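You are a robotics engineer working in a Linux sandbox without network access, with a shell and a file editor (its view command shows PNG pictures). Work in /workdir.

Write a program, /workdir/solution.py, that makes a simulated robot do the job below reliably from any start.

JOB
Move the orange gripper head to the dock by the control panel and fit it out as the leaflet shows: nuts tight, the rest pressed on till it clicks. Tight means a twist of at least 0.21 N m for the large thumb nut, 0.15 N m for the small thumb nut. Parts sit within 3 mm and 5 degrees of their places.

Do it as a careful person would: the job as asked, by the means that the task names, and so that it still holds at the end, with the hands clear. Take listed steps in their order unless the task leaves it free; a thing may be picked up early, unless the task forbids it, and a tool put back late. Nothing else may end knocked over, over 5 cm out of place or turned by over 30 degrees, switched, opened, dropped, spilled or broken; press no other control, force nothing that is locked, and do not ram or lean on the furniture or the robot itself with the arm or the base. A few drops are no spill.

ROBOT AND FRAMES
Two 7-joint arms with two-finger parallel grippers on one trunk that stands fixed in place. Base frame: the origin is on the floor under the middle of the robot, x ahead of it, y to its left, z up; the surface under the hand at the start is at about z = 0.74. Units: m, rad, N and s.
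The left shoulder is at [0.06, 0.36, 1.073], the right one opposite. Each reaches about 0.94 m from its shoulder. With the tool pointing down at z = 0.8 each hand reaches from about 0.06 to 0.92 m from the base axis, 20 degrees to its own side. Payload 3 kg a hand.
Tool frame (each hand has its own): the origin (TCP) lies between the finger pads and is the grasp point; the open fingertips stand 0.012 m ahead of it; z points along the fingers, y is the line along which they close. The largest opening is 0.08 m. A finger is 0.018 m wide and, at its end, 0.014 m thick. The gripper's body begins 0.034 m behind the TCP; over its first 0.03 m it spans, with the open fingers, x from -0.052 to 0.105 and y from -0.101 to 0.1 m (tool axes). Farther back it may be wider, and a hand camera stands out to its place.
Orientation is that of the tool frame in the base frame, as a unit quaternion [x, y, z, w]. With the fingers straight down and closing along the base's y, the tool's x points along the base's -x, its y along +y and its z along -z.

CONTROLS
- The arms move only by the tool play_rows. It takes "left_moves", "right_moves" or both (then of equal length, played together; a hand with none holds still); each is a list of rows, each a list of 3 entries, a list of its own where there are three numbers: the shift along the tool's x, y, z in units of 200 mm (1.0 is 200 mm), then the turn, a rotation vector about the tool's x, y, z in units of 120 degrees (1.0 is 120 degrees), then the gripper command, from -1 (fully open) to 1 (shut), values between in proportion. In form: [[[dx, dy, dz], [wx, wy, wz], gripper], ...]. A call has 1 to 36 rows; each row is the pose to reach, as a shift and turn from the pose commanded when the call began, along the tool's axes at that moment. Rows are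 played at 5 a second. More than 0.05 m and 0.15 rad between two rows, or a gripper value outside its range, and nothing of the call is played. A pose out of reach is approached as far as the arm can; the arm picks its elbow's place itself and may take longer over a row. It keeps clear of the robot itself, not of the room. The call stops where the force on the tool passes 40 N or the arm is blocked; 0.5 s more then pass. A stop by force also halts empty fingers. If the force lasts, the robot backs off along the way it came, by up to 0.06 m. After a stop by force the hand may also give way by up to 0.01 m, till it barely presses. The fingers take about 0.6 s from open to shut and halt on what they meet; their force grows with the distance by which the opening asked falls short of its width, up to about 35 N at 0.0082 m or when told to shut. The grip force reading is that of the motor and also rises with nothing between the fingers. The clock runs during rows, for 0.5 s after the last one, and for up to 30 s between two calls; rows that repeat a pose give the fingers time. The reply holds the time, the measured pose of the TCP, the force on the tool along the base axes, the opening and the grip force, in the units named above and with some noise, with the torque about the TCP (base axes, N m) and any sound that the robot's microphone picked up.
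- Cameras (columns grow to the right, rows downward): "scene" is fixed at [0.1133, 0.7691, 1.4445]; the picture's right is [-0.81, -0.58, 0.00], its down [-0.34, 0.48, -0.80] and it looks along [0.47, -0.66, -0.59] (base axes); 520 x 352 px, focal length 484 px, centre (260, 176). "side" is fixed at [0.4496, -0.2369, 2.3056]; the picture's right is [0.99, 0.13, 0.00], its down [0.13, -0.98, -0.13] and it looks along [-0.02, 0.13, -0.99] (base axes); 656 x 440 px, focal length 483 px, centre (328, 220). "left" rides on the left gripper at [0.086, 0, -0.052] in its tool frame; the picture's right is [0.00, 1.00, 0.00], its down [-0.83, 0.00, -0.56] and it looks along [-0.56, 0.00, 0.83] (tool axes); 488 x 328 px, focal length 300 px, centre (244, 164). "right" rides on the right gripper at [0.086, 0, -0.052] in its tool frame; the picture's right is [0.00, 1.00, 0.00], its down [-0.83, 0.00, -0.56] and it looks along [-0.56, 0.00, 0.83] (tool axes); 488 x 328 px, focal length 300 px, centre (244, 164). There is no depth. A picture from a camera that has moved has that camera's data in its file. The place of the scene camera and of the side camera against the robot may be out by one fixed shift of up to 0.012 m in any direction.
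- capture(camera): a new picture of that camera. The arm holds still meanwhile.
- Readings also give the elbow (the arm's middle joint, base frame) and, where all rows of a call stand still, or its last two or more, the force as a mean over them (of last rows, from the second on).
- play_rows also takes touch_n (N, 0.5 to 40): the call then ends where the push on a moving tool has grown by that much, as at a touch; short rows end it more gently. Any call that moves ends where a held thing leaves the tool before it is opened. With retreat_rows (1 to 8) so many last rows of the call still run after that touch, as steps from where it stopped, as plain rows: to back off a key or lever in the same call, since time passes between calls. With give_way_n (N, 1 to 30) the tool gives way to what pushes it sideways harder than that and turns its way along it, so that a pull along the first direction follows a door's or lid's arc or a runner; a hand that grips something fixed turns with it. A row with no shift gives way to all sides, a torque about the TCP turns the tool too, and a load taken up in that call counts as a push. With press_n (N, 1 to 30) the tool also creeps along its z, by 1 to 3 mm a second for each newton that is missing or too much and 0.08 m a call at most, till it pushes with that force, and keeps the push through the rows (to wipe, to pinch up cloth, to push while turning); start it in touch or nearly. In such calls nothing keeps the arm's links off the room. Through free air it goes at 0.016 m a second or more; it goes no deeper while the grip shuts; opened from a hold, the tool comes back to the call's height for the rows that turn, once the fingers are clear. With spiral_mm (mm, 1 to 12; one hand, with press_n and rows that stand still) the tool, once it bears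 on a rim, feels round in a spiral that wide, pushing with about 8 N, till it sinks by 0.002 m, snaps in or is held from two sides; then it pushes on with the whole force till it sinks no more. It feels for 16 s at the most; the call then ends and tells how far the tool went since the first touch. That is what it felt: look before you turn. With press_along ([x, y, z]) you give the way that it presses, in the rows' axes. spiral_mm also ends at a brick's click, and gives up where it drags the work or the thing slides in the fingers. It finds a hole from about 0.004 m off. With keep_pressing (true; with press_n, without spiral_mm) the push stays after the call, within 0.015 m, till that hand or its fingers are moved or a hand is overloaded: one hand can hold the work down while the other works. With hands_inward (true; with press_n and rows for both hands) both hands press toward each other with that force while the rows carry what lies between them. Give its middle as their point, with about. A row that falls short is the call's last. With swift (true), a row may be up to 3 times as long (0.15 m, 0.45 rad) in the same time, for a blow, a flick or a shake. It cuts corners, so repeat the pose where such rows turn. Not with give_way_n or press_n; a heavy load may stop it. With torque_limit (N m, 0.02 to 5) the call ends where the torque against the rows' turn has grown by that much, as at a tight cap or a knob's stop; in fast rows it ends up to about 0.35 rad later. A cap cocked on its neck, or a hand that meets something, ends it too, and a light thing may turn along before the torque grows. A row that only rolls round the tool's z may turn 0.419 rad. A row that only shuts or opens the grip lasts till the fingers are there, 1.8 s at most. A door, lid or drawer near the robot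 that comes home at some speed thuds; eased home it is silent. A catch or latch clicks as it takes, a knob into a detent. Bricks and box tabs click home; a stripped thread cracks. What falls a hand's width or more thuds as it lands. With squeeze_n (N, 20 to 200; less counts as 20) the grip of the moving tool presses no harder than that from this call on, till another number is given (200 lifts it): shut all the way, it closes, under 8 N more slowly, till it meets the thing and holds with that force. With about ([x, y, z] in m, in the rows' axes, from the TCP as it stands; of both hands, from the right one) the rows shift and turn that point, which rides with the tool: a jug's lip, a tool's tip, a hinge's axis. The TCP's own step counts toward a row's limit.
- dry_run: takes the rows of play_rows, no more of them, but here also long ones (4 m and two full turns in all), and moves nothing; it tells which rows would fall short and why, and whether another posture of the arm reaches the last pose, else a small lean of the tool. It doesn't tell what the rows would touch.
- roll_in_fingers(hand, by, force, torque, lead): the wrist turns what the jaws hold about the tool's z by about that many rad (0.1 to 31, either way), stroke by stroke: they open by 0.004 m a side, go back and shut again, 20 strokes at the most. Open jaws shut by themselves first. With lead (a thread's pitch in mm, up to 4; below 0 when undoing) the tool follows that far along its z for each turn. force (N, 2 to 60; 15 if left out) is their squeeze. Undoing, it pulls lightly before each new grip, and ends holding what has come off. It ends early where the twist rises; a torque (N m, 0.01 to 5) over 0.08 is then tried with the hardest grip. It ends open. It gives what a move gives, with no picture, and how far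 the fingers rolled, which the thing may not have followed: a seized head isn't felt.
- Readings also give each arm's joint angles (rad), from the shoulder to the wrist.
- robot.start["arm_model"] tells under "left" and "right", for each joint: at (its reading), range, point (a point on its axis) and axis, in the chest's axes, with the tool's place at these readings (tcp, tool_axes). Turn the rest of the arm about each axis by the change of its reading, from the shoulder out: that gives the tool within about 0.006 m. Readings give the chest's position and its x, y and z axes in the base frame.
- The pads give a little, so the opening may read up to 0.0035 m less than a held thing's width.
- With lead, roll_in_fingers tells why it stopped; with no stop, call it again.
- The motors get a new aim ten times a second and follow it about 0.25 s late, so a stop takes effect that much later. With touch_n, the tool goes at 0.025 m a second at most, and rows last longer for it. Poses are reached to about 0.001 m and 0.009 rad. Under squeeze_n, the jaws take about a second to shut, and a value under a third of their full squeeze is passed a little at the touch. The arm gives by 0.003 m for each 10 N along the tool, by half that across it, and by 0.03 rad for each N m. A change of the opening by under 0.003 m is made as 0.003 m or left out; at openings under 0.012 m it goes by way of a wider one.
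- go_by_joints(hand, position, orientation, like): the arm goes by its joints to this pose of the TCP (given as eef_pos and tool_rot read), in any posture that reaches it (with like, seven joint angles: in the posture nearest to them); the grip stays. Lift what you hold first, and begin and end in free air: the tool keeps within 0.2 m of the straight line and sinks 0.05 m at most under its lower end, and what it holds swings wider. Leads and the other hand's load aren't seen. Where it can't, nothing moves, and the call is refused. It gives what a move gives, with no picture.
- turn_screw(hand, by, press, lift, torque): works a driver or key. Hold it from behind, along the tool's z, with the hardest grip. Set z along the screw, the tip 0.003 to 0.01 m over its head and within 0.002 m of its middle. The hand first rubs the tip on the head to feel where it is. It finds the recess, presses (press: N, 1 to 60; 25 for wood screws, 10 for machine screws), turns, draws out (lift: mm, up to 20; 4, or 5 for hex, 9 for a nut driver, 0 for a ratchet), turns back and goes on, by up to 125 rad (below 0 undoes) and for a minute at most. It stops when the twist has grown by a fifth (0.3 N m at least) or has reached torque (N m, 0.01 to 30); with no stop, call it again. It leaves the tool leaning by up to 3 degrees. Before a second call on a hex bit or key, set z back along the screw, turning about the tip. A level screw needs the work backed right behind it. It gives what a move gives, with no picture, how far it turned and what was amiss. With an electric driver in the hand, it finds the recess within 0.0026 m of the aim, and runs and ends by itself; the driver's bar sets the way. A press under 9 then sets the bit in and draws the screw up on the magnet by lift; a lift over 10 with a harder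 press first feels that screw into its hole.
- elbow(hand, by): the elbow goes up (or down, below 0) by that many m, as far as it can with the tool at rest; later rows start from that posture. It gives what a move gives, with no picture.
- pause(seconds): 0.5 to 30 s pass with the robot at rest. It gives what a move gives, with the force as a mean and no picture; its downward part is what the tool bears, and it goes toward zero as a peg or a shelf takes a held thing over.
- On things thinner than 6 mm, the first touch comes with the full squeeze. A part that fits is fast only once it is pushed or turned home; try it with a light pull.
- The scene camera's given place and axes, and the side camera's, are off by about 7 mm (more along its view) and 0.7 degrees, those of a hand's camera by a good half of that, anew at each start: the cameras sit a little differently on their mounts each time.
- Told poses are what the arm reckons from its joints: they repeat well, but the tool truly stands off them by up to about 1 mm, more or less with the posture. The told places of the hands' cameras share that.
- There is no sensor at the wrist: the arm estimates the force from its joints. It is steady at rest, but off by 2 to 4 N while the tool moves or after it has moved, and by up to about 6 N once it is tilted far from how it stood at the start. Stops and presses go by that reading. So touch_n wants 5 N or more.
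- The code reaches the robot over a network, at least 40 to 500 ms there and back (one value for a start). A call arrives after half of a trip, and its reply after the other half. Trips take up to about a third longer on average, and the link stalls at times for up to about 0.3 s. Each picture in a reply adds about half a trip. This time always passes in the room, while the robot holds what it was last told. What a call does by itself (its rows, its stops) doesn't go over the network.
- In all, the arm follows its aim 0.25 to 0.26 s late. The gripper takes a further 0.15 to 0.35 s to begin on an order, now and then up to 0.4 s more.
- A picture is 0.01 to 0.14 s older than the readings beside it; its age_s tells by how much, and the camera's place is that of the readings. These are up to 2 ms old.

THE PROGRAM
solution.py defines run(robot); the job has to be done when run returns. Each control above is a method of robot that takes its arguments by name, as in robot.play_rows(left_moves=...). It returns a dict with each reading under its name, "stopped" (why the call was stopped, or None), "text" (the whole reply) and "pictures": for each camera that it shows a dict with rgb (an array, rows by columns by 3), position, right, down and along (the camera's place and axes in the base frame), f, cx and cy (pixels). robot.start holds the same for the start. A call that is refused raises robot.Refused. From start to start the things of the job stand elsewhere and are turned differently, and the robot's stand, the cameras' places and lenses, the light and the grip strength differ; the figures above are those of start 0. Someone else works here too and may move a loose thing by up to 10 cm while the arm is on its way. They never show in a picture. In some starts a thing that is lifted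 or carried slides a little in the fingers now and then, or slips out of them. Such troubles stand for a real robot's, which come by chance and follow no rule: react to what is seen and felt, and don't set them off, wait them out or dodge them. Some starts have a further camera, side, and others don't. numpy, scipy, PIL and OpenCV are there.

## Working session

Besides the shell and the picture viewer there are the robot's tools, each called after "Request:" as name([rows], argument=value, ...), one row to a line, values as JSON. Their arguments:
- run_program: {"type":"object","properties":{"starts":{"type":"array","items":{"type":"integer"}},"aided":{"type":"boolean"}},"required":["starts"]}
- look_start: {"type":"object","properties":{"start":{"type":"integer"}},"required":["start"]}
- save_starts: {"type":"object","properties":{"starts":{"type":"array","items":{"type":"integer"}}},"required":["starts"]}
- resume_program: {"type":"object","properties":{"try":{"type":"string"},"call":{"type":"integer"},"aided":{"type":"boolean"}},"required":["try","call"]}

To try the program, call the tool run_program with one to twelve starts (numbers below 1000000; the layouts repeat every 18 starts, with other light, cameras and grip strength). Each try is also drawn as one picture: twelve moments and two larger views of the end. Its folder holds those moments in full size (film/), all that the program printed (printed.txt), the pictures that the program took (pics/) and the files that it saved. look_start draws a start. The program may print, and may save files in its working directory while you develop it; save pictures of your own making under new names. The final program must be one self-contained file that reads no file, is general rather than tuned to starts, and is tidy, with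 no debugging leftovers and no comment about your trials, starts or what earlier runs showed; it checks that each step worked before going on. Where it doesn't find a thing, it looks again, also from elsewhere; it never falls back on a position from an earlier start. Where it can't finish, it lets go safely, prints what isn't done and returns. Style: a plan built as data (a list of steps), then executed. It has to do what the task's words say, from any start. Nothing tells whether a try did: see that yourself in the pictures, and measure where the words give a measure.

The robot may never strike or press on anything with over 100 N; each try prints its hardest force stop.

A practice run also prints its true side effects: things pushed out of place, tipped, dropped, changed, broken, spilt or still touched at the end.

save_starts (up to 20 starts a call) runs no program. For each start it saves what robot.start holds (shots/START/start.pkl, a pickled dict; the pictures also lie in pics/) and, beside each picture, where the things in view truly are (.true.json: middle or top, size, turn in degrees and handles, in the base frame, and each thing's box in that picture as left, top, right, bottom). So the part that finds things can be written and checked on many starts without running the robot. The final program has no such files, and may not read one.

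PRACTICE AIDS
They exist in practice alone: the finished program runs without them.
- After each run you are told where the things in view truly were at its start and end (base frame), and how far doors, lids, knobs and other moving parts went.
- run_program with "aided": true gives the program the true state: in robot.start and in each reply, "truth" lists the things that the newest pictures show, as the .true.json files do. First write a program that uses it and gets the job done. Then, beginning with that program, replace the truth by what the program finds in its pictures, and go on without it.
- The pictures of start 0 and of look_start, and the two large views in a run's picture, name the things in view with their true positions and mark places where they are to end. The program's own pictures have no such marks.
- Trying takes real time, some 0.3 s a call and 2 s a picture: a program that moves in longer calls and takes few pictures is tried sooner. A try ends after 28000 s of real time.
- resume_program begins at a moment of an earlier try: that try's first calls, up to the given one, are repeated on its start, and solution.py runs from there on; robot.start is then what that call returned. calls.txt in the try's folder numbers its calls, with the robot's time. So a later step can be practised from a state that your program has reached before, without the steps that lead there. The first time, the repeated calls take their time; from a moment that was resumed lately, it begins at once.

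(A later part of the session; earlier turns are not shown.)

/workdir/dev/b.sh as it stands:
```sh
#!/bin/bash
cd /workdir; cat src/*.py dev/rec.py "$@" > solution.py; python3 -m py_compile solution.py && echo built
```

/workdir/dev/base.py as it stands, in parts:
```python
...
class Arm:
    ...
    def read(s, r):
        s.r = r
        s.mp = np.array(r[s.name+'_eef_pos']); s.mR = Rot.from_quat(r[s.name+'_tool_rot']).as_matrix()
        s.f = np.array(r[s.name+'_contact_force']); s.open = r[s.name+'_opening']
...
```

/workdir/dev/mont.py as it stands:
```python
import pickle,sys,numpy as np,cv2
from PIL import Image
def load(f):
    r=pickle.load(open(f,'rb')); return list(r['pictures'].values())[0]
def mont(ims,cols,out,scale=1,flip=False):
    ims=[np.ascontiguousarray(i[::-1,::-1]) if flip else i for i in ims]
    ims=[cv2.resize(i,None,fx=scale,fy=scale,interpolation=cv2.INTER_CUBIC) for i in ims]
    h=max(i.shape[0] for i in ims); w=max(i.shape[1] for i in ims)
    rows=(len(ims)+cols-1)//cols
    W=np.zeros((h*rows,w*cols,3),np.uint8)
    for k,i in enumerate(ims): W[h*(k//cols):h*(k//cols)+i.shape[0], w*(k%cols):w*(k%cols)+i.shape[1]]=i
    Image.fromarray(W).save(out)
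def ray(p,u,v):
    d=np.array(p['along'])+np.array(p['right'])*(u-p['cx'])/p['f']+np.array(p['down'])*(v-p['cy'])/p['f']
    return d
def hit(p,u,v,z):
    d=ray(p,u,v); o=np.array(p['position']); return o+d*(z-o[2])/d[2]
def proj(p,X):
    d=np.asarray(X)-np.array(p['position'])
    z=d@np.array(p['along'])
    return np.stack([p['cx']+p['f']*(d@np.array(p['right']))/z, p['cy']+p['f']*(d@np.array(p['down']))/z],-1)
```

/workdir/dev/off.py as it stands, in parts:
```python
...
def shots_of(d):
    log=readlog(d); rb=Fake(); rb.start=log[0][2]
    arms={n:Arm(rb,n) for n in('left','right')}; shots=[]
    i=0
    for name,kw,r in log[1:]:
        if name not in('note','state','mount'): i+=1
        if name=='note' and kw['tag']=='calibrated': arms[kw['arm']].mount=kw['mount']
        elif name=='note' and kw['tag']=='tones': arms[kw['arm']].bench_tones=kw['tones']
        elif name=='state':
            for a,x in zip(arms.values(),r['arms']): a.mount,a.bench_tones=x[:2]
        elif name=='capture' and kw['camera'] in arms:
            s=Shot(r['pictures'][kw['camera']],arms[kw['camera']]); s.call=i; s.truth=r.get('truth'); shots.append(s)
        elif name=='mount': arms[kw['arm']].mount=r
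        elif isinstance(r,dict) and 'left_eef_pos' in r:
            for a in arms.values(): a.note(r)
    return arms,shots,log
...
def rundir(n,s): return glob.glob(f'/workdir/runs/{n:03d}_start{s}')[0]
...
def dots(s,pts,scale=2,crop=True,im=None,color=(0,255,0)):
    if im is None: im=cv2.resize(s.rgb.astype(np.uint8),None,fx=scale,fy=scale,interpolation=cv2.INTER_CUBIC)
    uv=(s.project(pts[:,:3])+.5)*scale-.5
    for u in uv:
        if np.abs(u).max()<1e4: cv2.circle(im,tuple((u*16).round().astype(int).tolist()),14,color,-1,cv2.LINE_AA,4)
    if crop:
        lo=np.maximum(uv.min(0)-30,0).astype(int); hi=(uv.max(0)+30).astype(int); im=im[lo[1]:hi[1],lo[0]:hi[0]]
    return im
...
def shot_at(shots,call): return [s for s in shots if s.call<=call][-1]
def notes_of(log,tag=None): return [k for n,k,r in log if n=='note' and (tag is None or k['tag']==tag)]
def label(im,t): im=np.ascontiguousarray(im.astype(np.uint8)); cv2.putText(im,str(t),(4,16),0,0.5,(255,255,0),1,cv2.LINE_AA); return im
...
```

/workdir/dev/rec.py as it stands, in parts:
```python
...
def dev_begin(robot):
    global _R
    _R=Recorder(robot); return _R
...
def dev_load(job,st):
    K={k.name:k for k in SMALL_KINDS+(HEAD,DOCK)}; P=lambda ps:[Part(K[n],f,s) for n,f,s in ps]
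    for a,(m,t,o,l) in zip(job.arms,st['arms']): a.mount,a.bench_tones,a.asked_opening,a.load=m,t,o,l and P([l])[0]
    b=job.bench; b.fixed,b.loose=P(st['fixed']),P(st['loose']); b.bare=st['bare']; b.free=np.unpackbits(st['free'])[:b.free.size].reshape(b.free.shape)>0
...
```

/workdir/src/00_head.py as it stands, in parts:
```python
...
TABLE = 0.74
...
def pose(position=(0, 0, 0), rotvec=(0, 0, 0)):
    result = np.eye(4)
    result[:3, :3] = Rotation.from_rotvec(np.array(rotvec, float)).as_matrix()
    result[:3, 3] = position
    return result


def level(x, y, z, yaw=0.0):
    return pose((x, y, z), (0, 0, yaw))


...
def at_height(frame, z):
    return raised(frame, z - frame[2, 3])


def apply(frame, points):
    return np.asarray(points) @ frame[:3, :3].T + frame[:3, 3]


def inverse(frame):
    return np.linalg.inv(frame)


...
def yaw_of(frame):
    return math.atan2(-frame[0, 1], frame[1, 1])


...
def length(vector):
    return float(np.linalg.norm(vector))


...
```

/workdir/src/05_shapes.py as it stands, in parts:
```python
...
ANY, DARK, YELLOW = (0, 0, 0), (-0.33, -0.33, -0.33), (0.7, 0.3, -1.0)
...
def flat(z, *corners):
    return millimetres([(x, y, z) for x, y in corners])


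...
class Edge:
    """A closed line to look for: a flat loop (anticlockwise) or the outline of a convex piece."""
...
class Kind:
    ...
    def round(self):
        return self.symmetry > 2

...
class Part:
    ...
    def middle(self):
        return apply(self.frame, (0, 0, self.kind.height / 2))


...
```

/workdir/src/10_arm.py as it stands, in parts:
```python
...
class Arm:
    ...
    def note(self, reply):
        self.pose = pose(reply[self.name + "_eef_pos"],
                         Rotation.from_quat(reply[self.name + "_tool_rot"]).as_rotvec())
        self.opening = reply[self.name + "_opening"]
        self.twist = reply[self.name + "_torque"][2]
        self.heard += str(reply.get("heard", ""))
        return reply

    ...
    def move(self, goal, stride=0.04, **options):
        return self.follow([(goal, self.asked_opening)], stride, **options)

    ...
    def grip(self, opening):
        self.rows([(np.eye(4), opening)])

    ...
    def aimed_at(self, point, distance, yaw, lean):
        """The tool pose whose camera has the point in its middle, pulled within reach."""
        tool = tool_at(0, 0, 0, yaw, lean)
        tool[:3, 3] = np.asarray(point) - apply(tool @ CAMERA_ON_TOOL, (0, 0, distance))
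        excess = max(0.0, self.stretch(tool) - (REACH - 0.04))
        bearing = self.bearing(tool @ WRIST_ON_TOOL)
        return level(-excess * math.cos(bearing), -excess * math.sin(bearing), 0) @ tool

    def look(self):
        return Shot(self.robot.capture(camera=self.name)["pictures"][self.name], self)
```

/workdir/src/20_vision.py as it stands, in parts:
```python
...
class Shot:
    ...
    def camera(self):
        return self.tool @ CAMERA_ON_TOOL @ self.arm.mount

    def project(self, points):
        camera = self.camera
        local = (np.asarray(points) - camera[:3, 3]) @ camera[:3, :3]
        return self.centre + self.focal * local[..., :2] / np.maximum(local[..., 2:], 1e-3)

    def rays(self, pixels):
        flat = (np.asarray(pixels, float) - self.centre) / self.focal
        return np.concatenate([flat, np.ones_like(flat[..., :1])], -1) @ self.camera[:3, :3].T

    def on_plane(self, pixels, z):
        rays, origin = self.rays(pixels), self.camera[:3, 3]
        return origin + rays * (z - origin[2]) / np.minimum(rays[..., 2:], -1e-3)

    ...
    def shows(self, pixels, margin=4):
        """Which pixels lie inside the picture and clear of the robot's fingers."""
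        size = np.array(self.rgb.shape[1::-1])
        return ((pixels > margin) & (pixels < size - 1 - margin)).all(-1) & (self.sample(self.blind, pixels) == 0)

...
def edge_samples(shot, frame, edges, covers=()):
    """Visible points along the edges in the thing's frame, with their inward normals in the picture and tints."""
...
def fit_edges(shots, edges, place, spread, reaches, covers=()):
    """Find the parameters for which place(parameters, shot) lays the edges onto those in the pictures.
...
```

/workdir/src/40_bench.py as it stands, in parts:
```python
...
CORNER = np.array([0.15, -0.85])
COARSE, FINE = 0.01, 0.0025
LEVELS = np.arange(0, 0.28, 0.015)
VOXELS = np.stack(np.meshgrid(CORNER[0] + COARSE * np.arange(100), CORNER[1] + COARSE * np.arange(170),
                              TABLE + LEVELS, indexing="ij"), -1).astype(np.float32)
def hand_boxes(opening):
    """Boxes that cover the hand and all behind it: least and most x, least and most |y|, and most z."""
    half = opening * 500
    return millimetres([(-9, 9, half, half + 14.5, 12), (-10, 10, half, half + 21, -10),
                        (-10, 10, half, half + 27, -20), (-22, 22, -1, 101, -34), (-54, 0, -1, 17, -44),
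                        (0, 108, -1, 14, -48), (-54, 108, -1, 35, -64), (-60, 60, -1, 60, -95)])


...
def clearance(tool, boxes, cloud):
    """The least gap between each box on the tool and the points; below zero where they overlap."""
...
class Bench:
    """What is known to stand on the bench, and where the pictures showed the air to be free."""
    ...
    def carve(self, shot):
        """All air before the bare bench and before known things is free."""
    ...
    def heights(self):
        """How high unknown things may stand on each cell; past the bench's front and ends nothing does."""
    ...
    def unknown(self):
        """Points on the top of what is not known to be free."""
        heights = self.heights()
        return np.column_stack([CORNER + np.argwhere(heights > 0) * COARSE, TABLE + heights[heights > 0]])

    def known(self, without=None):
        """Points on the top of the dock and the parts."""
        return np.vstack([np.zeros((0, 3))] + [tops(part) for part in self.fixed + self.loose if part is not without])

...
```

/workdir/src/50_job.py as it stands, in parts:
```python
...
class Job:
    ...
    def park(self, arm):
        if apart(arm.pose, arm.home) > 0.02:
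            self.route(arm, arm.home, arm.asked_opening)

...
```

View /workdir/tmp/a.png

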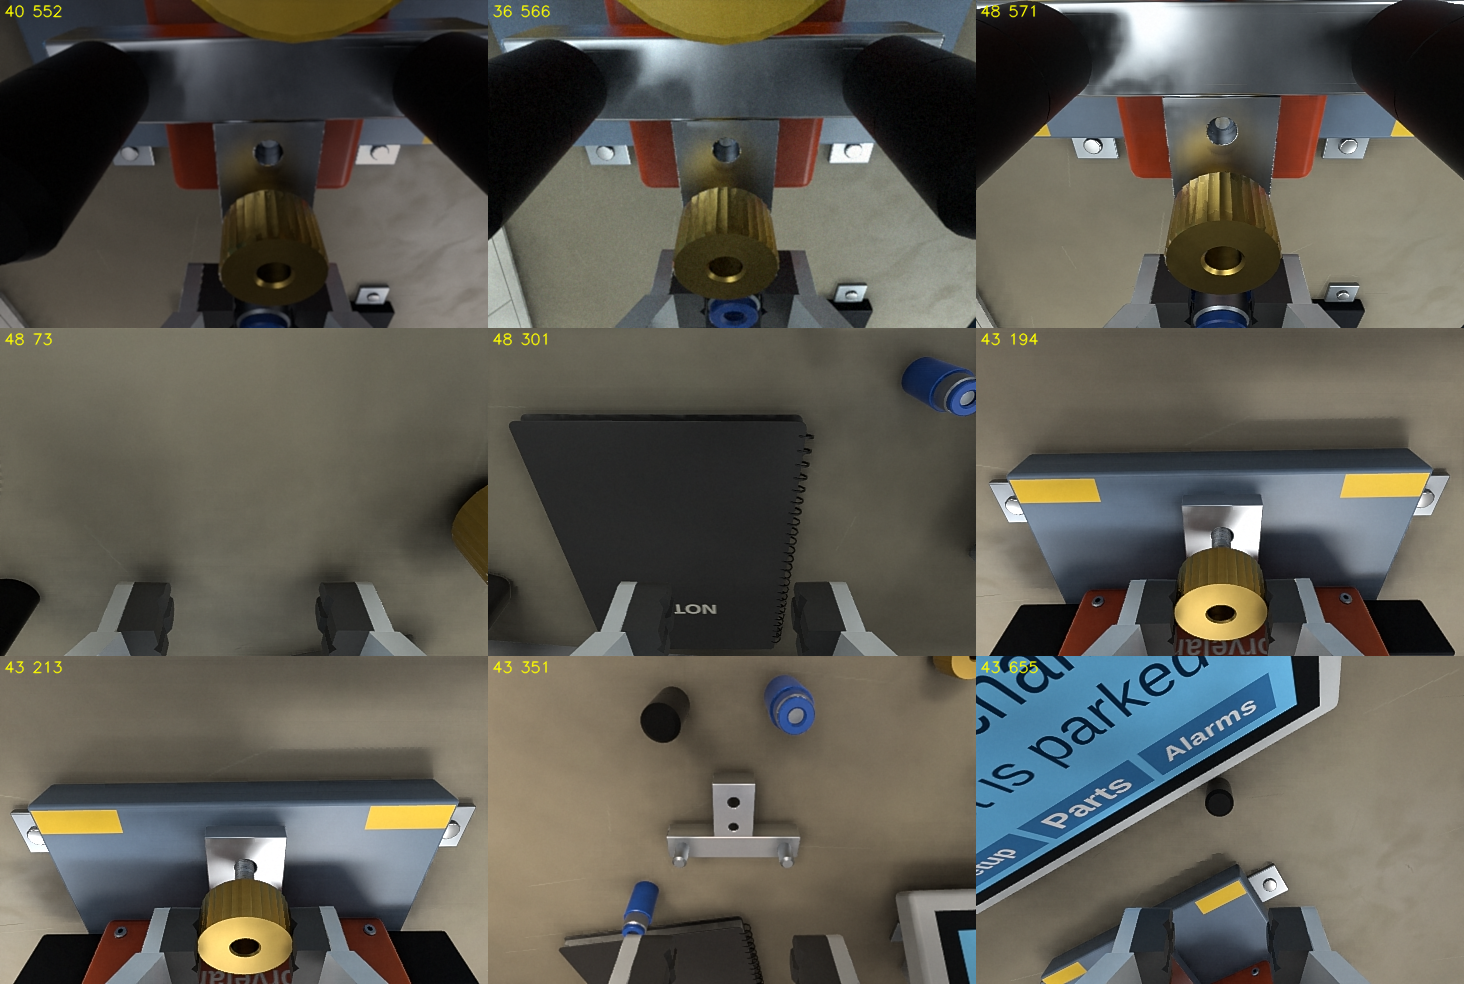

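```bash
cd /workdir; cat > tmp/t18.py <<'E'
exec(open('/workdir/dev/off.py').read())
CZ={'orange gripper head':0.0435,'gripper finger':0.014,'large thumb nut':0.01,'small thumb nut':0.009,'yellow part pusher':0.02,'black finger tip':0.017,'blue air coupling':0.017}
for st in map(int,sys.argv[2:]):
    arms,shots,log=shots_of(rundir(int(sys.argv[1]),st))
    for k in notes_of(log,'in hand'):
        s=shot_at(shots,k['call']); mid=apply(s.tool@k['held'],(0,0,CZ[k['kind']]))
        T=[x for x in s.truth if x['name']==k['kind'] and math.dist(x['centre'],mid)<0.03]
        if not T: continue
        d=(np.array(T[0]['centre'])-mid)@s.tool[:3,:3]*1e3
        if length(d)>1.8 or T[0]['tilt']>2 or k['share']<0.6: print(st,k['call'],s.arm.name[0],k['kind'],'true shift',d.round(1),'tilt',T[0]['tilt'],'fit',(k['change'][:3]*1e3).round(1),round(k['share'],2),s.opening)
E
python3 tmp/t18.py 14 40 43 36 48
cat > tmp/t19.py <<'E'
exec(open('/workdir/dev/off.py').read())
arms,shots,log=shots_of(rundir(14,43))
calls=[x for x in log[1:] if x[0] not in('note','state')]
r=calls[656][2]; print(r['text'])
st=[r for n,k,r in log if n=='state'][-1]
class J: pass
j=J(); j.arms=list(arms.values()); j.bench=Bench(); dev_load(j,st)
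a=arms['left']; a.note(r); print(a.pose.round(3))
print(clearance(a.pose,hand_boxes(0.032),j.bench.unknown()),clearance(a.pose,hand_boxes(0.032),j.bench.known()))
H=j.bench.heights(); print((H[60:85,75:115:2]*1000).astype(int)[::-1,::-1])
E
python3 tmp/t19.py
```

```text
40 179 l large thumb nut true shift [1.9 0.6 0.5] tilt 0 fit [-0.6 -0.2  0.1] 1.0 0.0289
40 275 r gripper finger true shift [ 2.  -0.6 -0. ] tilt 0 fit [ 0.1  0.3 -0.4] 0.86 0.0219
40 367 r small thumb nut true shift [2.3 0.6 0.3] tilt 0 fit [0.3 0.1 0. ] 0.68 0.0196
40 380 r small thumb nut true shift [ 2.1  0.3 -0.3] tilt 0 fit [-0.4  0.1  0.1] 0.88 0.0196
40 499 r black finger tip true shift [1.8 0.3 0.4] tilt 0 fit [-0.5  0.4  0. ] 1.0 0.0143
40 552 r blue air coupling true shift [0.8 0.3 0.2] tilt 1 fit [0. 0. 0.] 0.0 0.0169
43 76 l orange gripper head true shift [-1.8  0.   0.2] tilt 1 fit [-0.   0.8  0. ] 0.89 0.0559
43 194 l large thumb nut true shift [-0.9 -0.2  5.2] tilt 0 fit [2.1 0.  0.1] 0.21 0.0286
43 197 l large thumb nut true shift [0.3 0.  4.1] tilt 1 fit [3.6 0.6 0.1] 0.48 0.0286
43 213 l large thumb nut true shift [1.  0.4 2.5] tilt 1 fit [2.4 0.  0.1] 0.35 0.0286
43 216 l large thumb nut true shift [1.3 0.2 3. ] tilt 0 fit [3.3 0.7 0.1] 0.49 0.0286
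43 387 l gripper finger true shift [-1.4 -0.1  0.6] tilt 4 fit [-0.6  0.9  0.2] 1.0 0.0218
43 492 l small thumb nut true shift [-0.4  0.3  0.4] tilt 1 fit [-0.3  0.2  0.1] 0.54 0.0198
43 505 l small thumb nut true shift [-0.5 -0.3 -0. ] tilt 0 fit [-1.   0.  -0.1] 0.55 0.0198
43 570 l yellow part pusher true shift [-0.6 -0.1  0.3] tilt 1 fit [-1.   0.8 -0. ] 0.54 0.0306
36 60 r orange gripper head true shift [-0.7  0.6  1.7] tilt 0 fit [-0.1  0.6  0.1] 0.88 0.056
36 79 r large thumb nut true shift [ 2.4 -0.2 -0.4] tilt 0 fit [-0.1  0.2 -0.1] 0.95 0.0288
36 350 r small thumb nut true shift [2.1 0.  0.4] tilt 1 fit [-0.5  0.2 -0. ] 1.0 0.0196
36 480 l yellow part pusher true shift [ 0.6  0.5 -0.3] tilt 1 fit [ 0.3 -0.1 -0. ] 0.53 0.0304
36 531 r black finger tip true shift [ 1.9  0.2 -0. ] tilt 0 fit [-0.4  0.1 -0. ] 0.56 0.0144
36 566 r blue air coupling true shift [ 1.2  0.3 -0.2] tilt 0 fit [0.6 0.1 0. ] 0.0 0.0168
36 569 r blue air coupling true shift [ 1.9  0.3 -0.4] tilt 0 fit [ 0.1  0.3 -0. ] 0.67 0.0168
36 585 l blue air coupling true shift [ 1.5  0.6 -0.1] tilt 0 fit [0. 0. 0.] 0.0 0.0168
36 604 l blue air coupling true shift [1.  0.3 0.5] tilt 0 fit [0. 0. 0.] 0.0 0.0168
36 620 l blue air coupling true shift [0.8 1.  0.7] tilt 0 fit [0. 0. 0.] 0.0 0.0168
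36 636 l blue air coupling true shift [1.1 0.5 0. ] tilt 0 fit [0. 0. 0.] 0.0 0.0168
36 653 l blue air coupling true shift [ 0.9 -0.1 -0.6] tilt 0 fit [0. 0. 0.] 0.0 0.0168
36 672 l blue air coupling true shift [ 1.2  0.5 -0.6] tilt 0 fit [-0.4  0.  -0. ] 0.0 0.0168
36 689 l blue air coupling true shift [ 1.  -0.2 -0.1] tilt 1 fit [0. 0. 0.] 0.0 0.0168
48 571 r blue air coupling true shift [ 0.3 -0.4 -0.9] tilt 0 fit [0. 0. 0.] 0.0 0.0168
48 590 r blue air coupling true shift [-0.1  0.4  0. ] tilt 0 fit [0. 0. 0.] 0.0 0.0168
48 606 r blue air coupling true shift [-0.1 -0.2  0. ] tilt 0 fit [0. 0. 0.] 0.0 0.0168
48 625 r blue air coupling true shift [0.1 0.2 0. ] tilt 0 fit [0. 0. 0.] 0.0 0.0168
48 641 r blue air coupling true shift [ 0.1  0.  -0.4] tilt 0 fit [0. 0. 0.] 0.0 0.0168
48 658 r blue air coupling true shift [-0.2 -0.3  0.1] tilt 0 fit [-0.  0. -0.] 0.0 0.0168
48 674 r blue air coupling true shift [-0.1  0.1  0.7] tilt 0 fit [0. 0. 0.] 0.0 0.0168
48 690 r blue air coupling true shift [ 0.3 -0.   0.4] tilt 1 fit [0. 0. 0.] 0.0 0.0168
t: 1594.4
left_eef_pos: [0.8249, 0.0413, 0.7876]
left_tool_rot: [0.959, -0.254, 0.119, 0.033]
left_contact_force: [2.0, -1.2, 3.7]
left_torque: [0.15, 0.29, -0.04]
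left_opening: 0.0319
left_grasp_force: 0.0
left_joint angles: [-0.007, 1.408, 0.859, 0.866, -0.988, 0.929, -2.971]
left_elbow: [0.3809, 0.2999, 1.071]
right_eef_pos: [0.3583, -0.4995, 1.0484]
right_tool_rot: [0.001, 1.0, 0.001, 0.001]
right_contact_force: [-0.8, -1.2, -1.4]
right_torque: [0.42, -0.18, 0.14]
right_opening: 0.0263
right_grasp_force: 0.1
right_joint angles: [-0.449, -0.679, 0.009, 2.759, 0.009, 1.061, -0.445]
right_elbow: [-0.061, -0.3009, 1.371]
left joints allow a turn about the tool's z of: [0.698, -5.236]
chest position: [0.0001, 0.0001, 1.0729]
chest axes: [[1.0, 0.0, 0.0], [0.0, 1.0, -0.0001], [0.0, 0.0001, 1.0]]
stopped in row 17 (left hand): the force on the tool changed by as much as was asked; the commanded pose now lies on the row's line, as far along as the tool got
[[ 0.843 -0.495  0.212  0.825]
 [-0.48  -0.869 -0.124  0.041]
 [ 0.245  0.003 -0.969  0.788]
 [ 0.     0.     0.     1.   ]]
[0.05   0.0496 0.0471 0.0232 0.05   0.0043 0.002  0.0092] [0.0074 0.0214 0.0314 0.0454 0.0417 0.05   0.0419 0.0474]
[[270   0   0  15   0   0  15 270 270 270 270 270 270   0   0   0   0   0   0   0]
 [270   0   0   0   0   0 270 270 270 270 270 270 270 270   0   0   0   0   0   0]
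 [270   0   0   0   0   0 270 270 270 270 270 270 270 270   0   0   0   0   0   0]
 [270   0   0   0   0   0 270 270 270 270 270 270 270 270 270   0   0   0   0   0]
 [270   0   0   0   0   0 270 270 270 270 270 270 270 270 270   0   0   0   0   0]
 [270   0   0   0   0 270 270 270 270 270 270 270 270 270 270   0   0   0   0   0]
 [135   0   0   0   0 270 270 270 270 270 270 270 270 270 270   0   0   0   0   0]
 [ 90   0   0   0 270 270 270 270 270 270 270 270 270 270 270  15   0   0   0   0]
 [  0   0   0   0 270 270 270 270 270 270 270 270 270 270 270 270   0   0   0   0]
 [  0   0   0   0 270 270 270 270 270 270 270 270 270 270 270 270   0   0   0   0]
 [  0   0   0   0   0   0 270 270 270 270 270 270 270 270 270 270   0   0   0   0]
 [  0   0   0   0   0   0   0 270 270 270 270 270   0   0 270 270   0   0   0   0]
 [  0   0   0   0 270   0   0 270 270 270 270 270   0   0 270 270   0   0   0   0]
 [  0   0   0   0   0   0   0   0   0   0   0   0   0   0   0   0   0   0   0   0]
 [  0   0   0   0   0   0   0   0   0   0   0   0   0   0   0   0   0   0   0   0]
 [  0   0   0   0   0   0   0   0   0   0   0   0   0   0   0   0   0   0   0   0]
 [  0   0   0   0   0   0   0   0   0   0   0   0   0   0   0   0   0   0   0   0]
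 [  0   0   0   0   0   0   0   0   0   0   0   0   0   0   0   0   0   0   0   0]
 [  0   0   0   0   0   0   0   0   0   0   0   0   0   0   0   0   0   0   0   0]
 [  0   0   0   0   0   0   0   0   0   0   0   0   0   0   0   0   0   0   0   0]
 [  0   0   0   0   0   0   0   0   0   0   0   0   0   0   0   0   0   0   0   0]
 [  0   0   0   0   0   0   0   0   0   0   0   0   0   0   0   0   0   0   0   0]
 [  0   0   0   0   0   0   0   0   0   0   0   0   0   0   0   0   0   0   0   0]
 [  0   0   0   0   0   0   0   0   0   0   0   0   0   0   0   0   0   0   0   0]
 [  0   0   0   0   0   0   0   0   0   0   0   0   0   0   0   0   0   0   0   0]]
```

```bash
cd /workdir; cat > dev/e7.py <<'E'

def run(robot):
    robot=dev_begin(robot); job=Job(robot); L,R=job.arms
    at=pose([0.8249, 0.0413, 0.7876],Rotation.from_quat([0.959, -0.254, 0.119, 0.033]).as_rotvec())
    tool=at@level(0,0,0.018)
    job.park(R)
    L.move(at_height(tool@level(0,0,-0.09),1.0)); L.grip(0.032); L.move(tool@level(0,0,-0.09))
    ok=L.move(tool,0.005,touch_n=7); print(ok,L.pose[:3,3],robot.pause(seconds=1)['left_contact_force'])
    R.move(R.aimed_at((0.88,0.0,0.82),0.3,1.3,-0.45)); R.look()
    robot.capture(camera='scene')
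    ok=L.move(tool,0.002,touch_n=10); r=robot.pause(seconds=1); print(ok,L.pose[:3,3],r['left_contact_force'],r['left_torque'])
    R.look()
E
dev/b.sh dev/e7.py
```

```text
built
```

Request:
run_program(starts=[43])

```text
start 43: the program ran to its end; ended at 30 s after 13 calls; force stops 0; side effects: none; picture: runs/015_start43/film.png
truly, at the start (base frame, m): orange gripper head middle [0.566, 0.352, 0.792], turned -136.0 degrees; gripper finger middle [0.791, -0.146, 0.754], turned 177.0 degrees; gripper finger middle [0.74, -0.243, 0.754], turned 4.0 degrees; large thumb nut middle [0.573, -0.066, 0.75], turned 135.0 degrees; large thumb nut middle [0.475, -0.11, 0.75], turned -97.0 degrees; small thumb nut middle [0.776, 0.005, 0.749], turned 47.0 degrees; small thumb nut middle [0.71, -0.047, 0.749], turned 109.0 degrees; yellow part pusher middle [0.643, 0.037, 0.76], turned 176.0 degrees; black finger tip middle [0.621, -0.077, 0.757], turned -53.0 degrees; black finger tip middle [0.729, -0.172, 0.757], turned 39.0 degrees; black finger tip middle [0.543, 0.078, 0.757], turned 20.0 degrees; black finger tip middle [0.828, 0.04, 0.757], turned 114.0 degrees; blue air coupling middle [0.856, -0.211, 0.757], turned 122.0 degrees; blue air coupling middle [0.727, -0.12, 0.757], turned -97.0 degrees
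truly, at the end (base frame, m): orange gripper head middle [0.566, 0.352, 0.792], turned -136.0 degrees; gripper finger middle [0.791, -0.146, 0.754], turned 177.0 degrees; gripper finger middle [0.74, -0.243, 0.754], turned 4.0 degrees; large thumb nut middle [0.573, -0.066, 0.75], turned 135.0 degrees; large thumb nut middle [0.475, -0.11, 0.75], turned -97.0 degrees; small thumb nut middle [0.776, 0.005, 0.749], turned 47.0 degrees; small thumb nut middle [0.71, -0.047, 0.749], turned 109.0 degrees; yellow part pusher middle [0.643, 0.037, 0.76], turned 176.0 degrees; black finger tip middle [0.621, -0.077, 0.757], turned -53.0 degrees; black finger tip middle [0.729, -0.172, 0.757], turned 39.0 degrees; black finger tip middle [0.543, 0.078, 0.757], turned 20.0 degrees; black finger tip middle [0.828, 0.04, 0.757], turned 114.0 degrees; blue air coupling middle [0.856, -0.211, 0.757], turned 122.0 degrees; blue air coupling middle [0.727, -0.12, 0.757], turned -97.0 degrees; notebook middle [1.0, -0.2, 0.746], turned -82.0 degrees; two-way radio middle [1.05, -0.36, 0.832], turned -105.0 degrees
False [0.8248 0.041  0.7877] [-0.6, 2.1, 4.2]
False [0.825  0.0411 0.7877] [1.5, -0.4, 3.1] [0.03, 0.34, -0.24]
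```

```bash
cd /workdir; ls runs/015_start43/pics runs/015_start43/film | head -30; python3 - <<'E'
exec(open('/workdir/dev/off.py').read())
from PIL import Image
fs=sorted(glob.glob('runs/015_start43/pics/*right.png'))[1:]+sorted(glob.glob('runs/015_start43/pics/*scene.png'))[1:]
ims=[cv2.resize(np.array(Image.open(f).convert('RGB')),None,fx=1.6,fy=1.6,interpolation=cv2.INTER_CUBIC) for f in fs[1:]]
mont(ims,2,'tmp/a.png')
E
```

```text
runs/015_start43/film:
00_0s.png
01_0s.png
02_9s.png
03_9s.png
04_15s.png
05_15s.png
06_21s.png
07_21s.png
08_26s.png
09_26s.png
10_30s.png
11_30s.png

runs/015_start43/pics:
000_left.json
000_left.png
000_right.json
000_right.png
000_scene.json
000_scene.png
000_side.json
000_side.png
012_right.json
012_right.png
013_scene.json
013_scene.png
016_right.json
016_right.png
```

View /workdir/tmp/a.png

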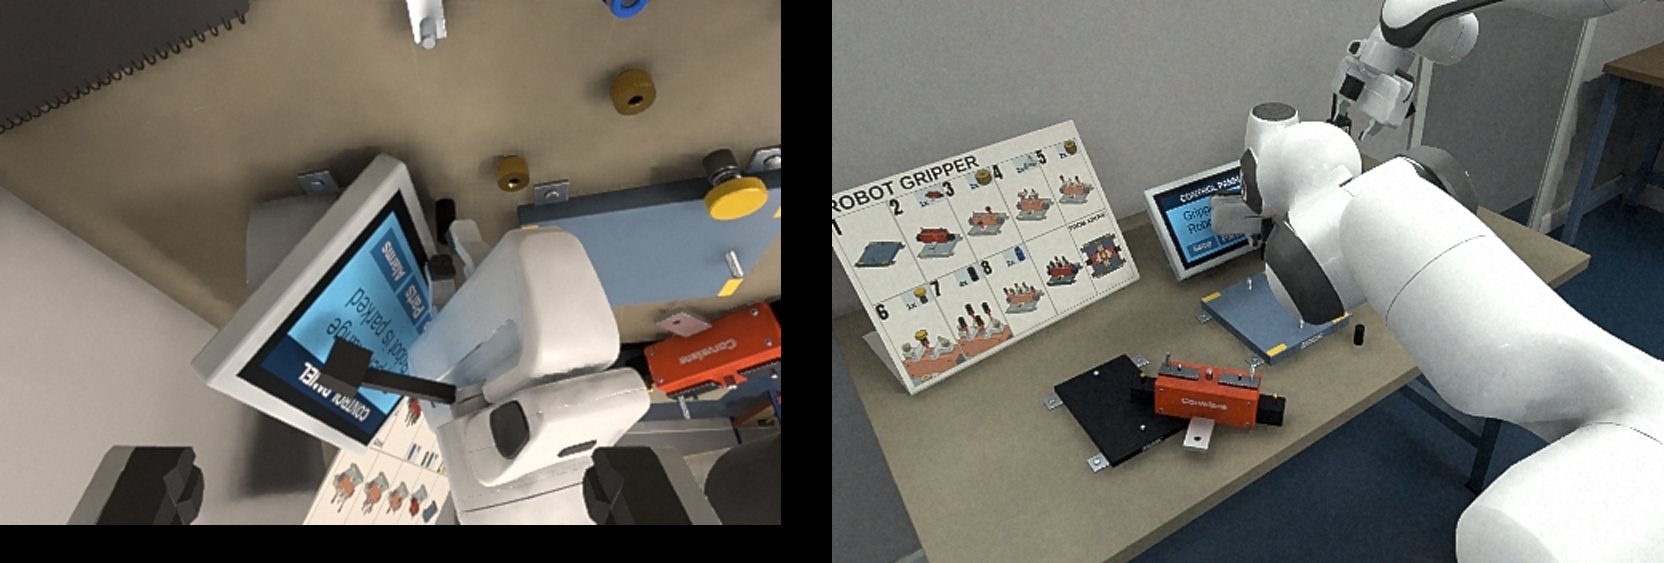

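```bash
cd /workdir; cat > tmp/t20.py <<'E'
exec(open('/workdir/dev/off.py').read())
from scipy.ndimage import maximum_filter1d
ims=[]
for st in (43,40,36,48):
    arms,shots,log=shots_of(rundir(14,st))
    stt=[r for n,k,r in log if n=='state'][0]
    class J: pass
    j=J(); j.arms=list(arms.values()); j.bench=b=Bench(); dev_load(j,stt)
    b.free[:]=False; seen=np.zeros_like(b.free)
    for s in shots[:23]:
        b.carve(s); px=s.project(VOXELS); seen|=s.shows(px.reshape(100,-1,2)).reshape(seen.shape)&((VOXELS-s.camera[:3,3])@s.camera[:3,2]>0.05)
    def view(H):
        im=cv2.applyColorMap((H/0.28*255).astype(np.uint8),cv2.COLORMAP_TURBO)[...,::-1]
        im=cv2.resize(im,None,fx=3,fy=3,interpolation=cv2.INTER_NEAREST)
        for p in b.loose+b.fixed: cv2.circle(im,tuple(((p.middle[:2]-CORNER)/COARSE*3)[::-1].astype(int).tolist()),2,(255,255,255),-1)
        return im
    ims.append(view(b.heights()))
    for n in (6,10):
        doubt=seen&~b.free
        above=np.stack([doubt[...,i:i+n].any(2) for i in range(len(LEVELS))],2)
        ok=b.free&~above
        ims.append(view(np.where(ok.any(2),LEVELS[ok.argmax(2)],LEVELS[-1])))
mont(ims,3,'tmp/a.png',flip=True)
E
python3 tmp/t20.py
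```

```text
(no output)
```

View /workdir/tmp/a.png

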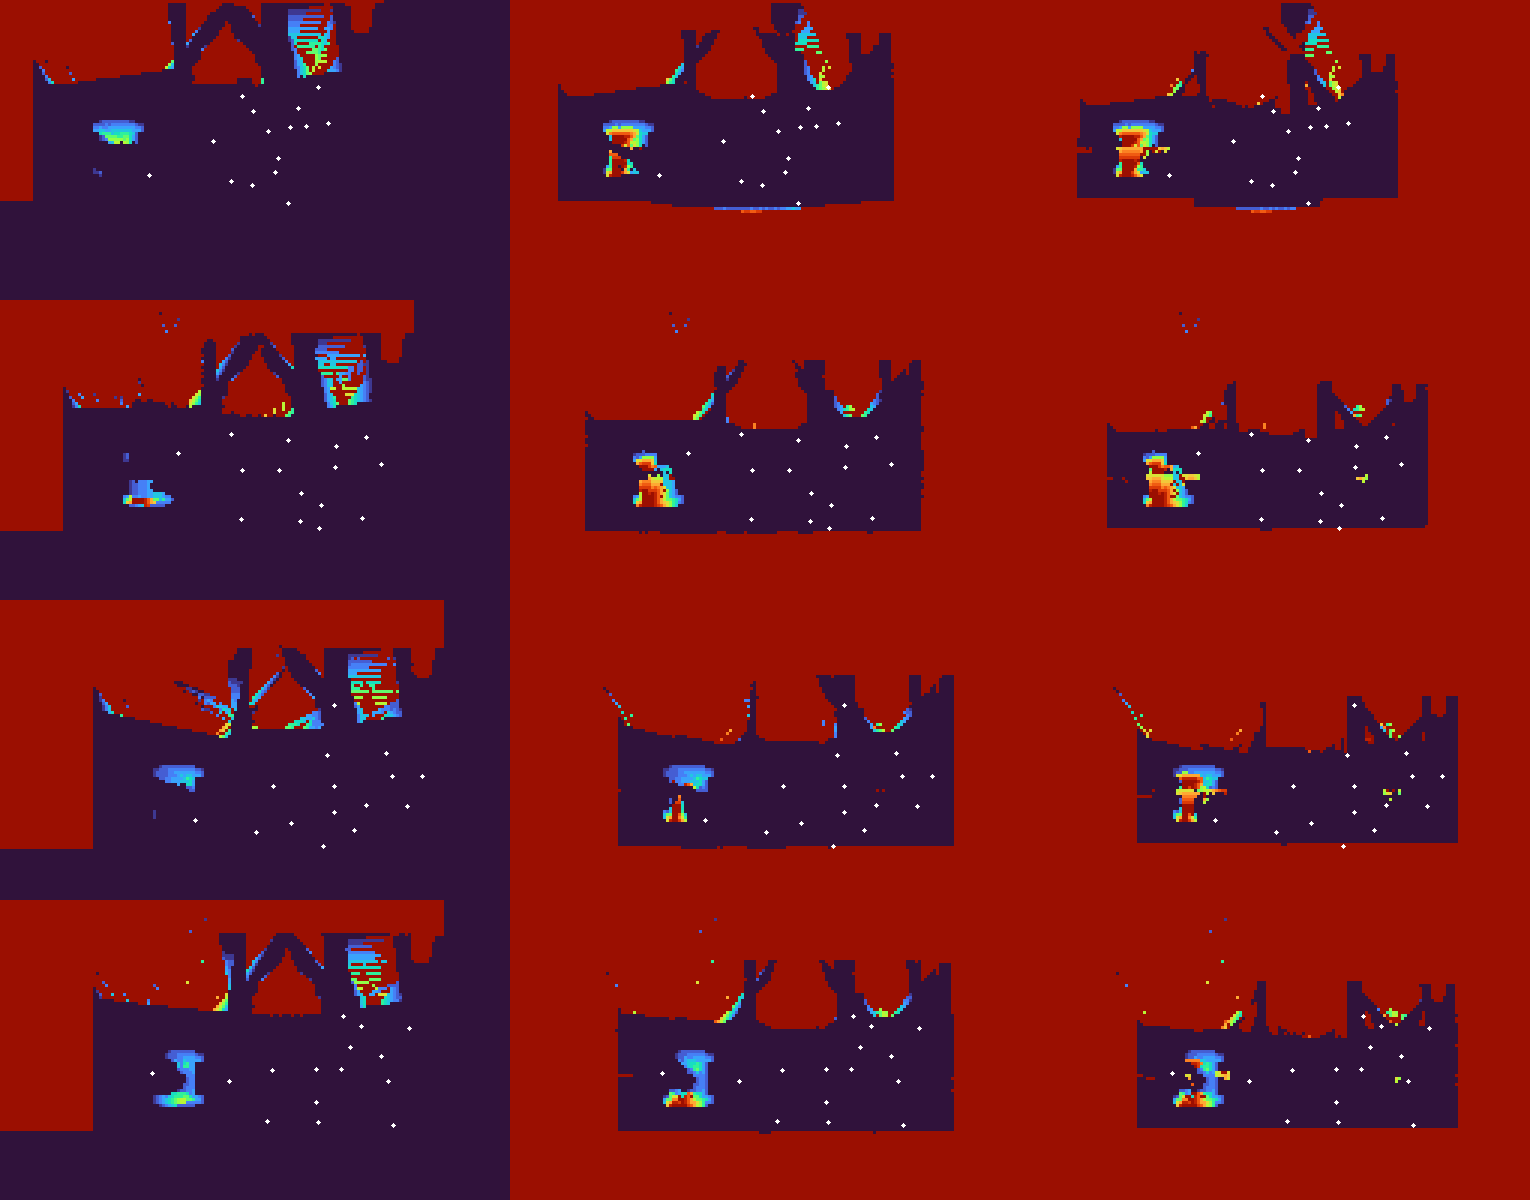

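```bash
cd /workdir; cat > tmp/t21.py <<'E'
exec(open('/workdir/dev/off.py').read())
arms,shots,log=shots_of(rundir(14,40))
mont([label(cv2.resize(s.rgb,None,fx=0.6,fy=0.6,interpolation=cv2.INTER_AREA),i) for i,s in enumerate(shots[:23])],5,'tmp/a.png')
E
python3 tmp/t21.py
```

```text
(no output)
```

View /workdir/tmp/a.png

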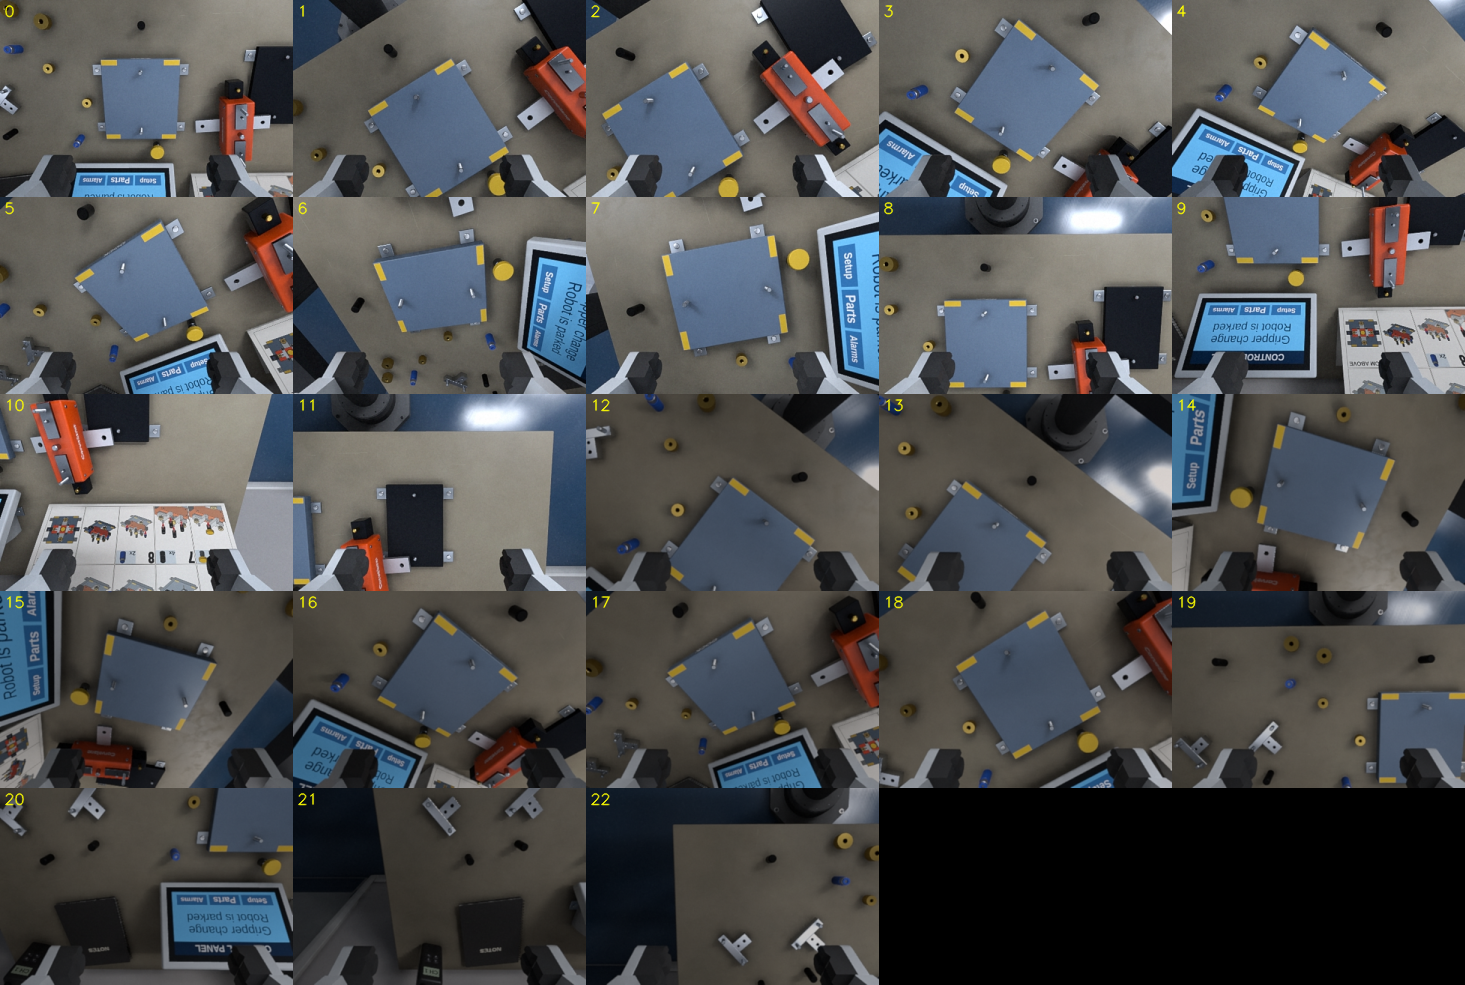

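```bash
cd /workdir; cat > tmp/t22.py <<'E'
exec(open('/workdir/dev/off.py').read())
arms,shots,log=shots_of(rundir(14,40))
def tri(pairs):
    A=np.zeros((3,3)); b=np.zeros(3)
    for s,p in pairs:
        d=s.rays(np.array(p,float)); d/=length(d); M=np.eye(3)-np.outer(d,d); A+=M; b+=M@s.camera[:3,3]
    return np.linalg.solve(A,b)
a,b=shots[9],shots[20]
P=[tri([(a,(55,162)),(b,(270,160))]),tri([(a,(240,162)),(b,(475,160))]),tri([(a,(3,302)),(b,(272,303))])]
print(np.array(P))
sq=flat(0,(-1000,-1000),(1000,-1000),(1000,1000),(-1000,1000))
w0=length(P[1]-P[0])/2; up=P[2]-P[0]; h0=length(up)/2; t0=math.atan2(up[2],up[0]); c0=(P[1]+P[2])/2
ims=[]
for st in (40,43,36,48):
    arms,shots,log=shots_of(rundir(14,st)); dock=notes_of(log,'calibrated')[0]['dock']
    c=c0-(0.58,0.04,0)+(*dock[:2,3],0)
    for name,inset,tint in (('outer',0,ANY),('bezel',0.008,DARK)):
        def place(v,_): return level(*(c+v[:3]),v[3])@pose(rotvec=(0,-t0-v[4],0))@np.diag([h0-inset+v[5],w0-inset+v[6],1,1])
        v,share=fit_edges(shots[:23],[Edge(sq,tint)],place,[.01,.01,.01,.03,.1,.01,.01],(6,4,3,2,2))
        print(st,name,'centre rel dock',((inverse(dock)@np.r_[c+v[:3],1])[:3]*1e3).round(1),'yaw',round(v[3]-yaw_of(dock),3),'tilt',round(t0+v[4],3),'half',((np.array([h0,w0])-inset+v[5:])*1e3).round(1),round(share,2))
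        if st==40: ims+= [dots(shots[i],apply(place(v,0),edge_samples(shots[i],place(v,0),[Edge(sq,tint)])[:,:3]),1,False) for i in (9,20,6)]
mont(ims,3,'tmp/a.png')
E
python3 tmp/t22.py
```

```text
[[ 0.7465 -0.1317  0.7572]
 [ 0.7368  0.1197  0.7794]
 [ 0.8469 -0.1363  0.8974]]
40 outer centre rel dock [214.8 -49.7  68.6] yaw -0.002 tilt 0.888 half [ 85.  130.2] 0.92
40 bezel centre rel dock [218.3 -50.2  75.4] yaw -0.001 tilt 0.879 half [ 80.2 118.3] 0.9
43 outer centre rel dock [212.2 -43.1  71.1] yaw 0.004 tilt 0.931 half [ 85.2 123.8] 0.85
43 bezel centre rel dock [216.3 -49.1  76.6] yaw 0.002 tilt 0.905 half [ 80.  117.8] 0.89
36 outer centre rel dock [215.2 -49.9  68.6] yaw -0.001 tilt 0.888 half [ 84.8 130.4] 0.89
36 bezel centre rel dock [217.9 -50.2  75.5] yaw -0.001 tilt 0.884 half [ 79.6 118.2] 0.88
48 outer centre rel dock [215.3 -50.2  68.3] yaw -0.001 tilt 0.89 half [ 85.3 130.6] 0.87
48 bezel centre rel dock [216.9 -50.1  75.7] yaw -0.0 tilt 0.894 half [ 79.9 118.1] 0.95
```

View /workdir/tmp/a.png

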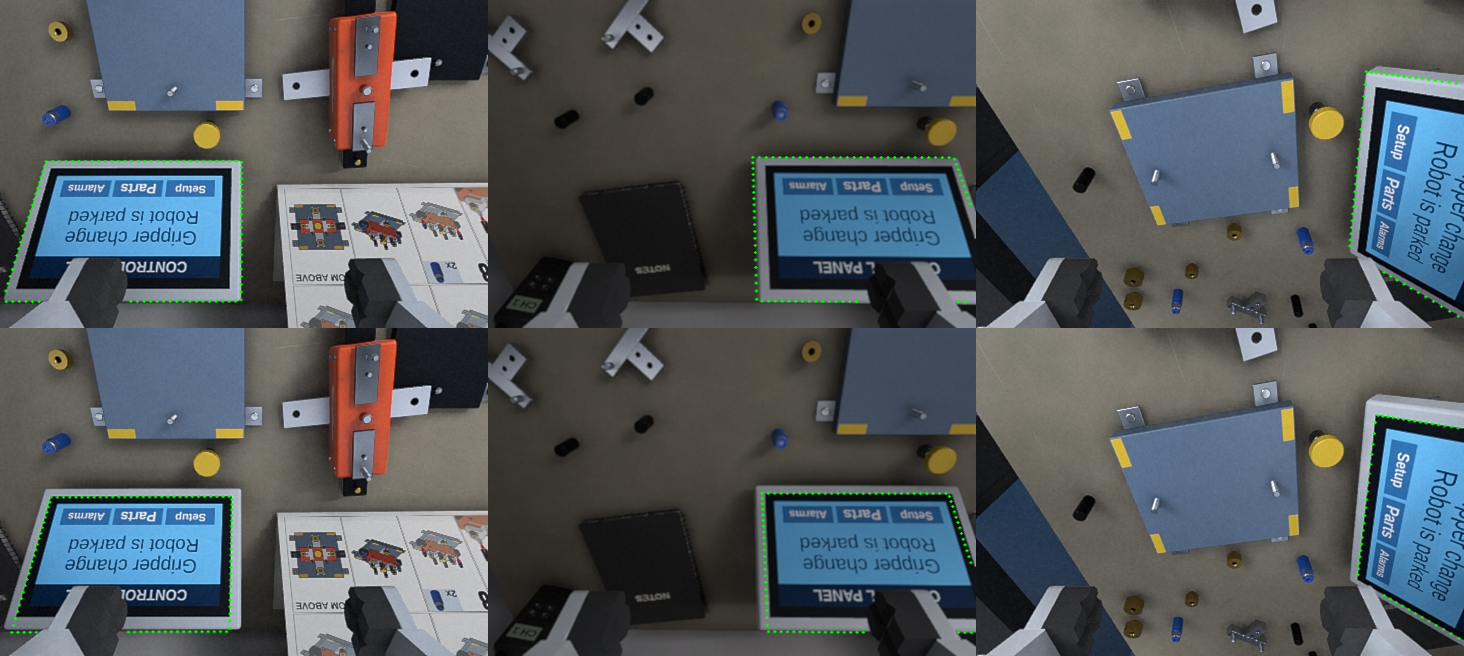

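```bash
cd /workdir; cat > tmp/t23.py <<'E'
exec(open('/workdir/dev/off.py').read())
sq=flat(0,(-1000,-1000),(1000,-1000),(1000,1000),(-1000,1000))
arms,shots,log=shots_of(rundir(14,40)); s=shots[11]
print(s.on_plane(np.array([[157,152],[250,152],[250,287]]),TABLE+0.012)-(0.58,0.04,0))
ims=[]
for st in (40,43,36,48):
    arms,shots,log=shots_of(rundir(14,st)); dock=notes_of(log,'calibrated')[0]['dock']
    late=[s for s in shots[:11]]
    def place(v,_): return dock@level(-0.025+v[0],0.32+v[1],-0.008+v[2],v[3])@np.diag([0.085+v[4],0.06+v[5],1,1])
    v,share=fit_edges(shots[:23],[Edge(sq,DARK)],place,[.01,.01,.005,.03,.01,.01],(14,8,4,3,2,2))
    print(st,(v*1e3).round(1),share)
    ims+= [dots(shots[i],apply(place(v,0),edge_samples(shots[i],place(v,0),[Edge(sq,DARK)])[:,:3]),1,False) for i in (8,11)]
mont(ims[:6],3,'tmp/a.png')
E
python3 tmp/t23.py
```

```text
[[-0.1187  0.2542  0.752 ]
 [-0.1183  0.3703  0.752 ]
 [ 0.058   0.37    0.752 ]]
40 [ -6.1 -12.1   0.7   0.1   4.7   1.9] 0.6008771929824561
43 [ -5.6 -11.6  -1.1   0.9   5.    1.4] 0.5654135338345865
36 [-4.8 -8.7 -5.1  2.7  5.6  2.7] 0.5811170212765957
48 [-4.5 -8.3 -5.  -1.3  5.9  2.7] 0.6519944979367263
```

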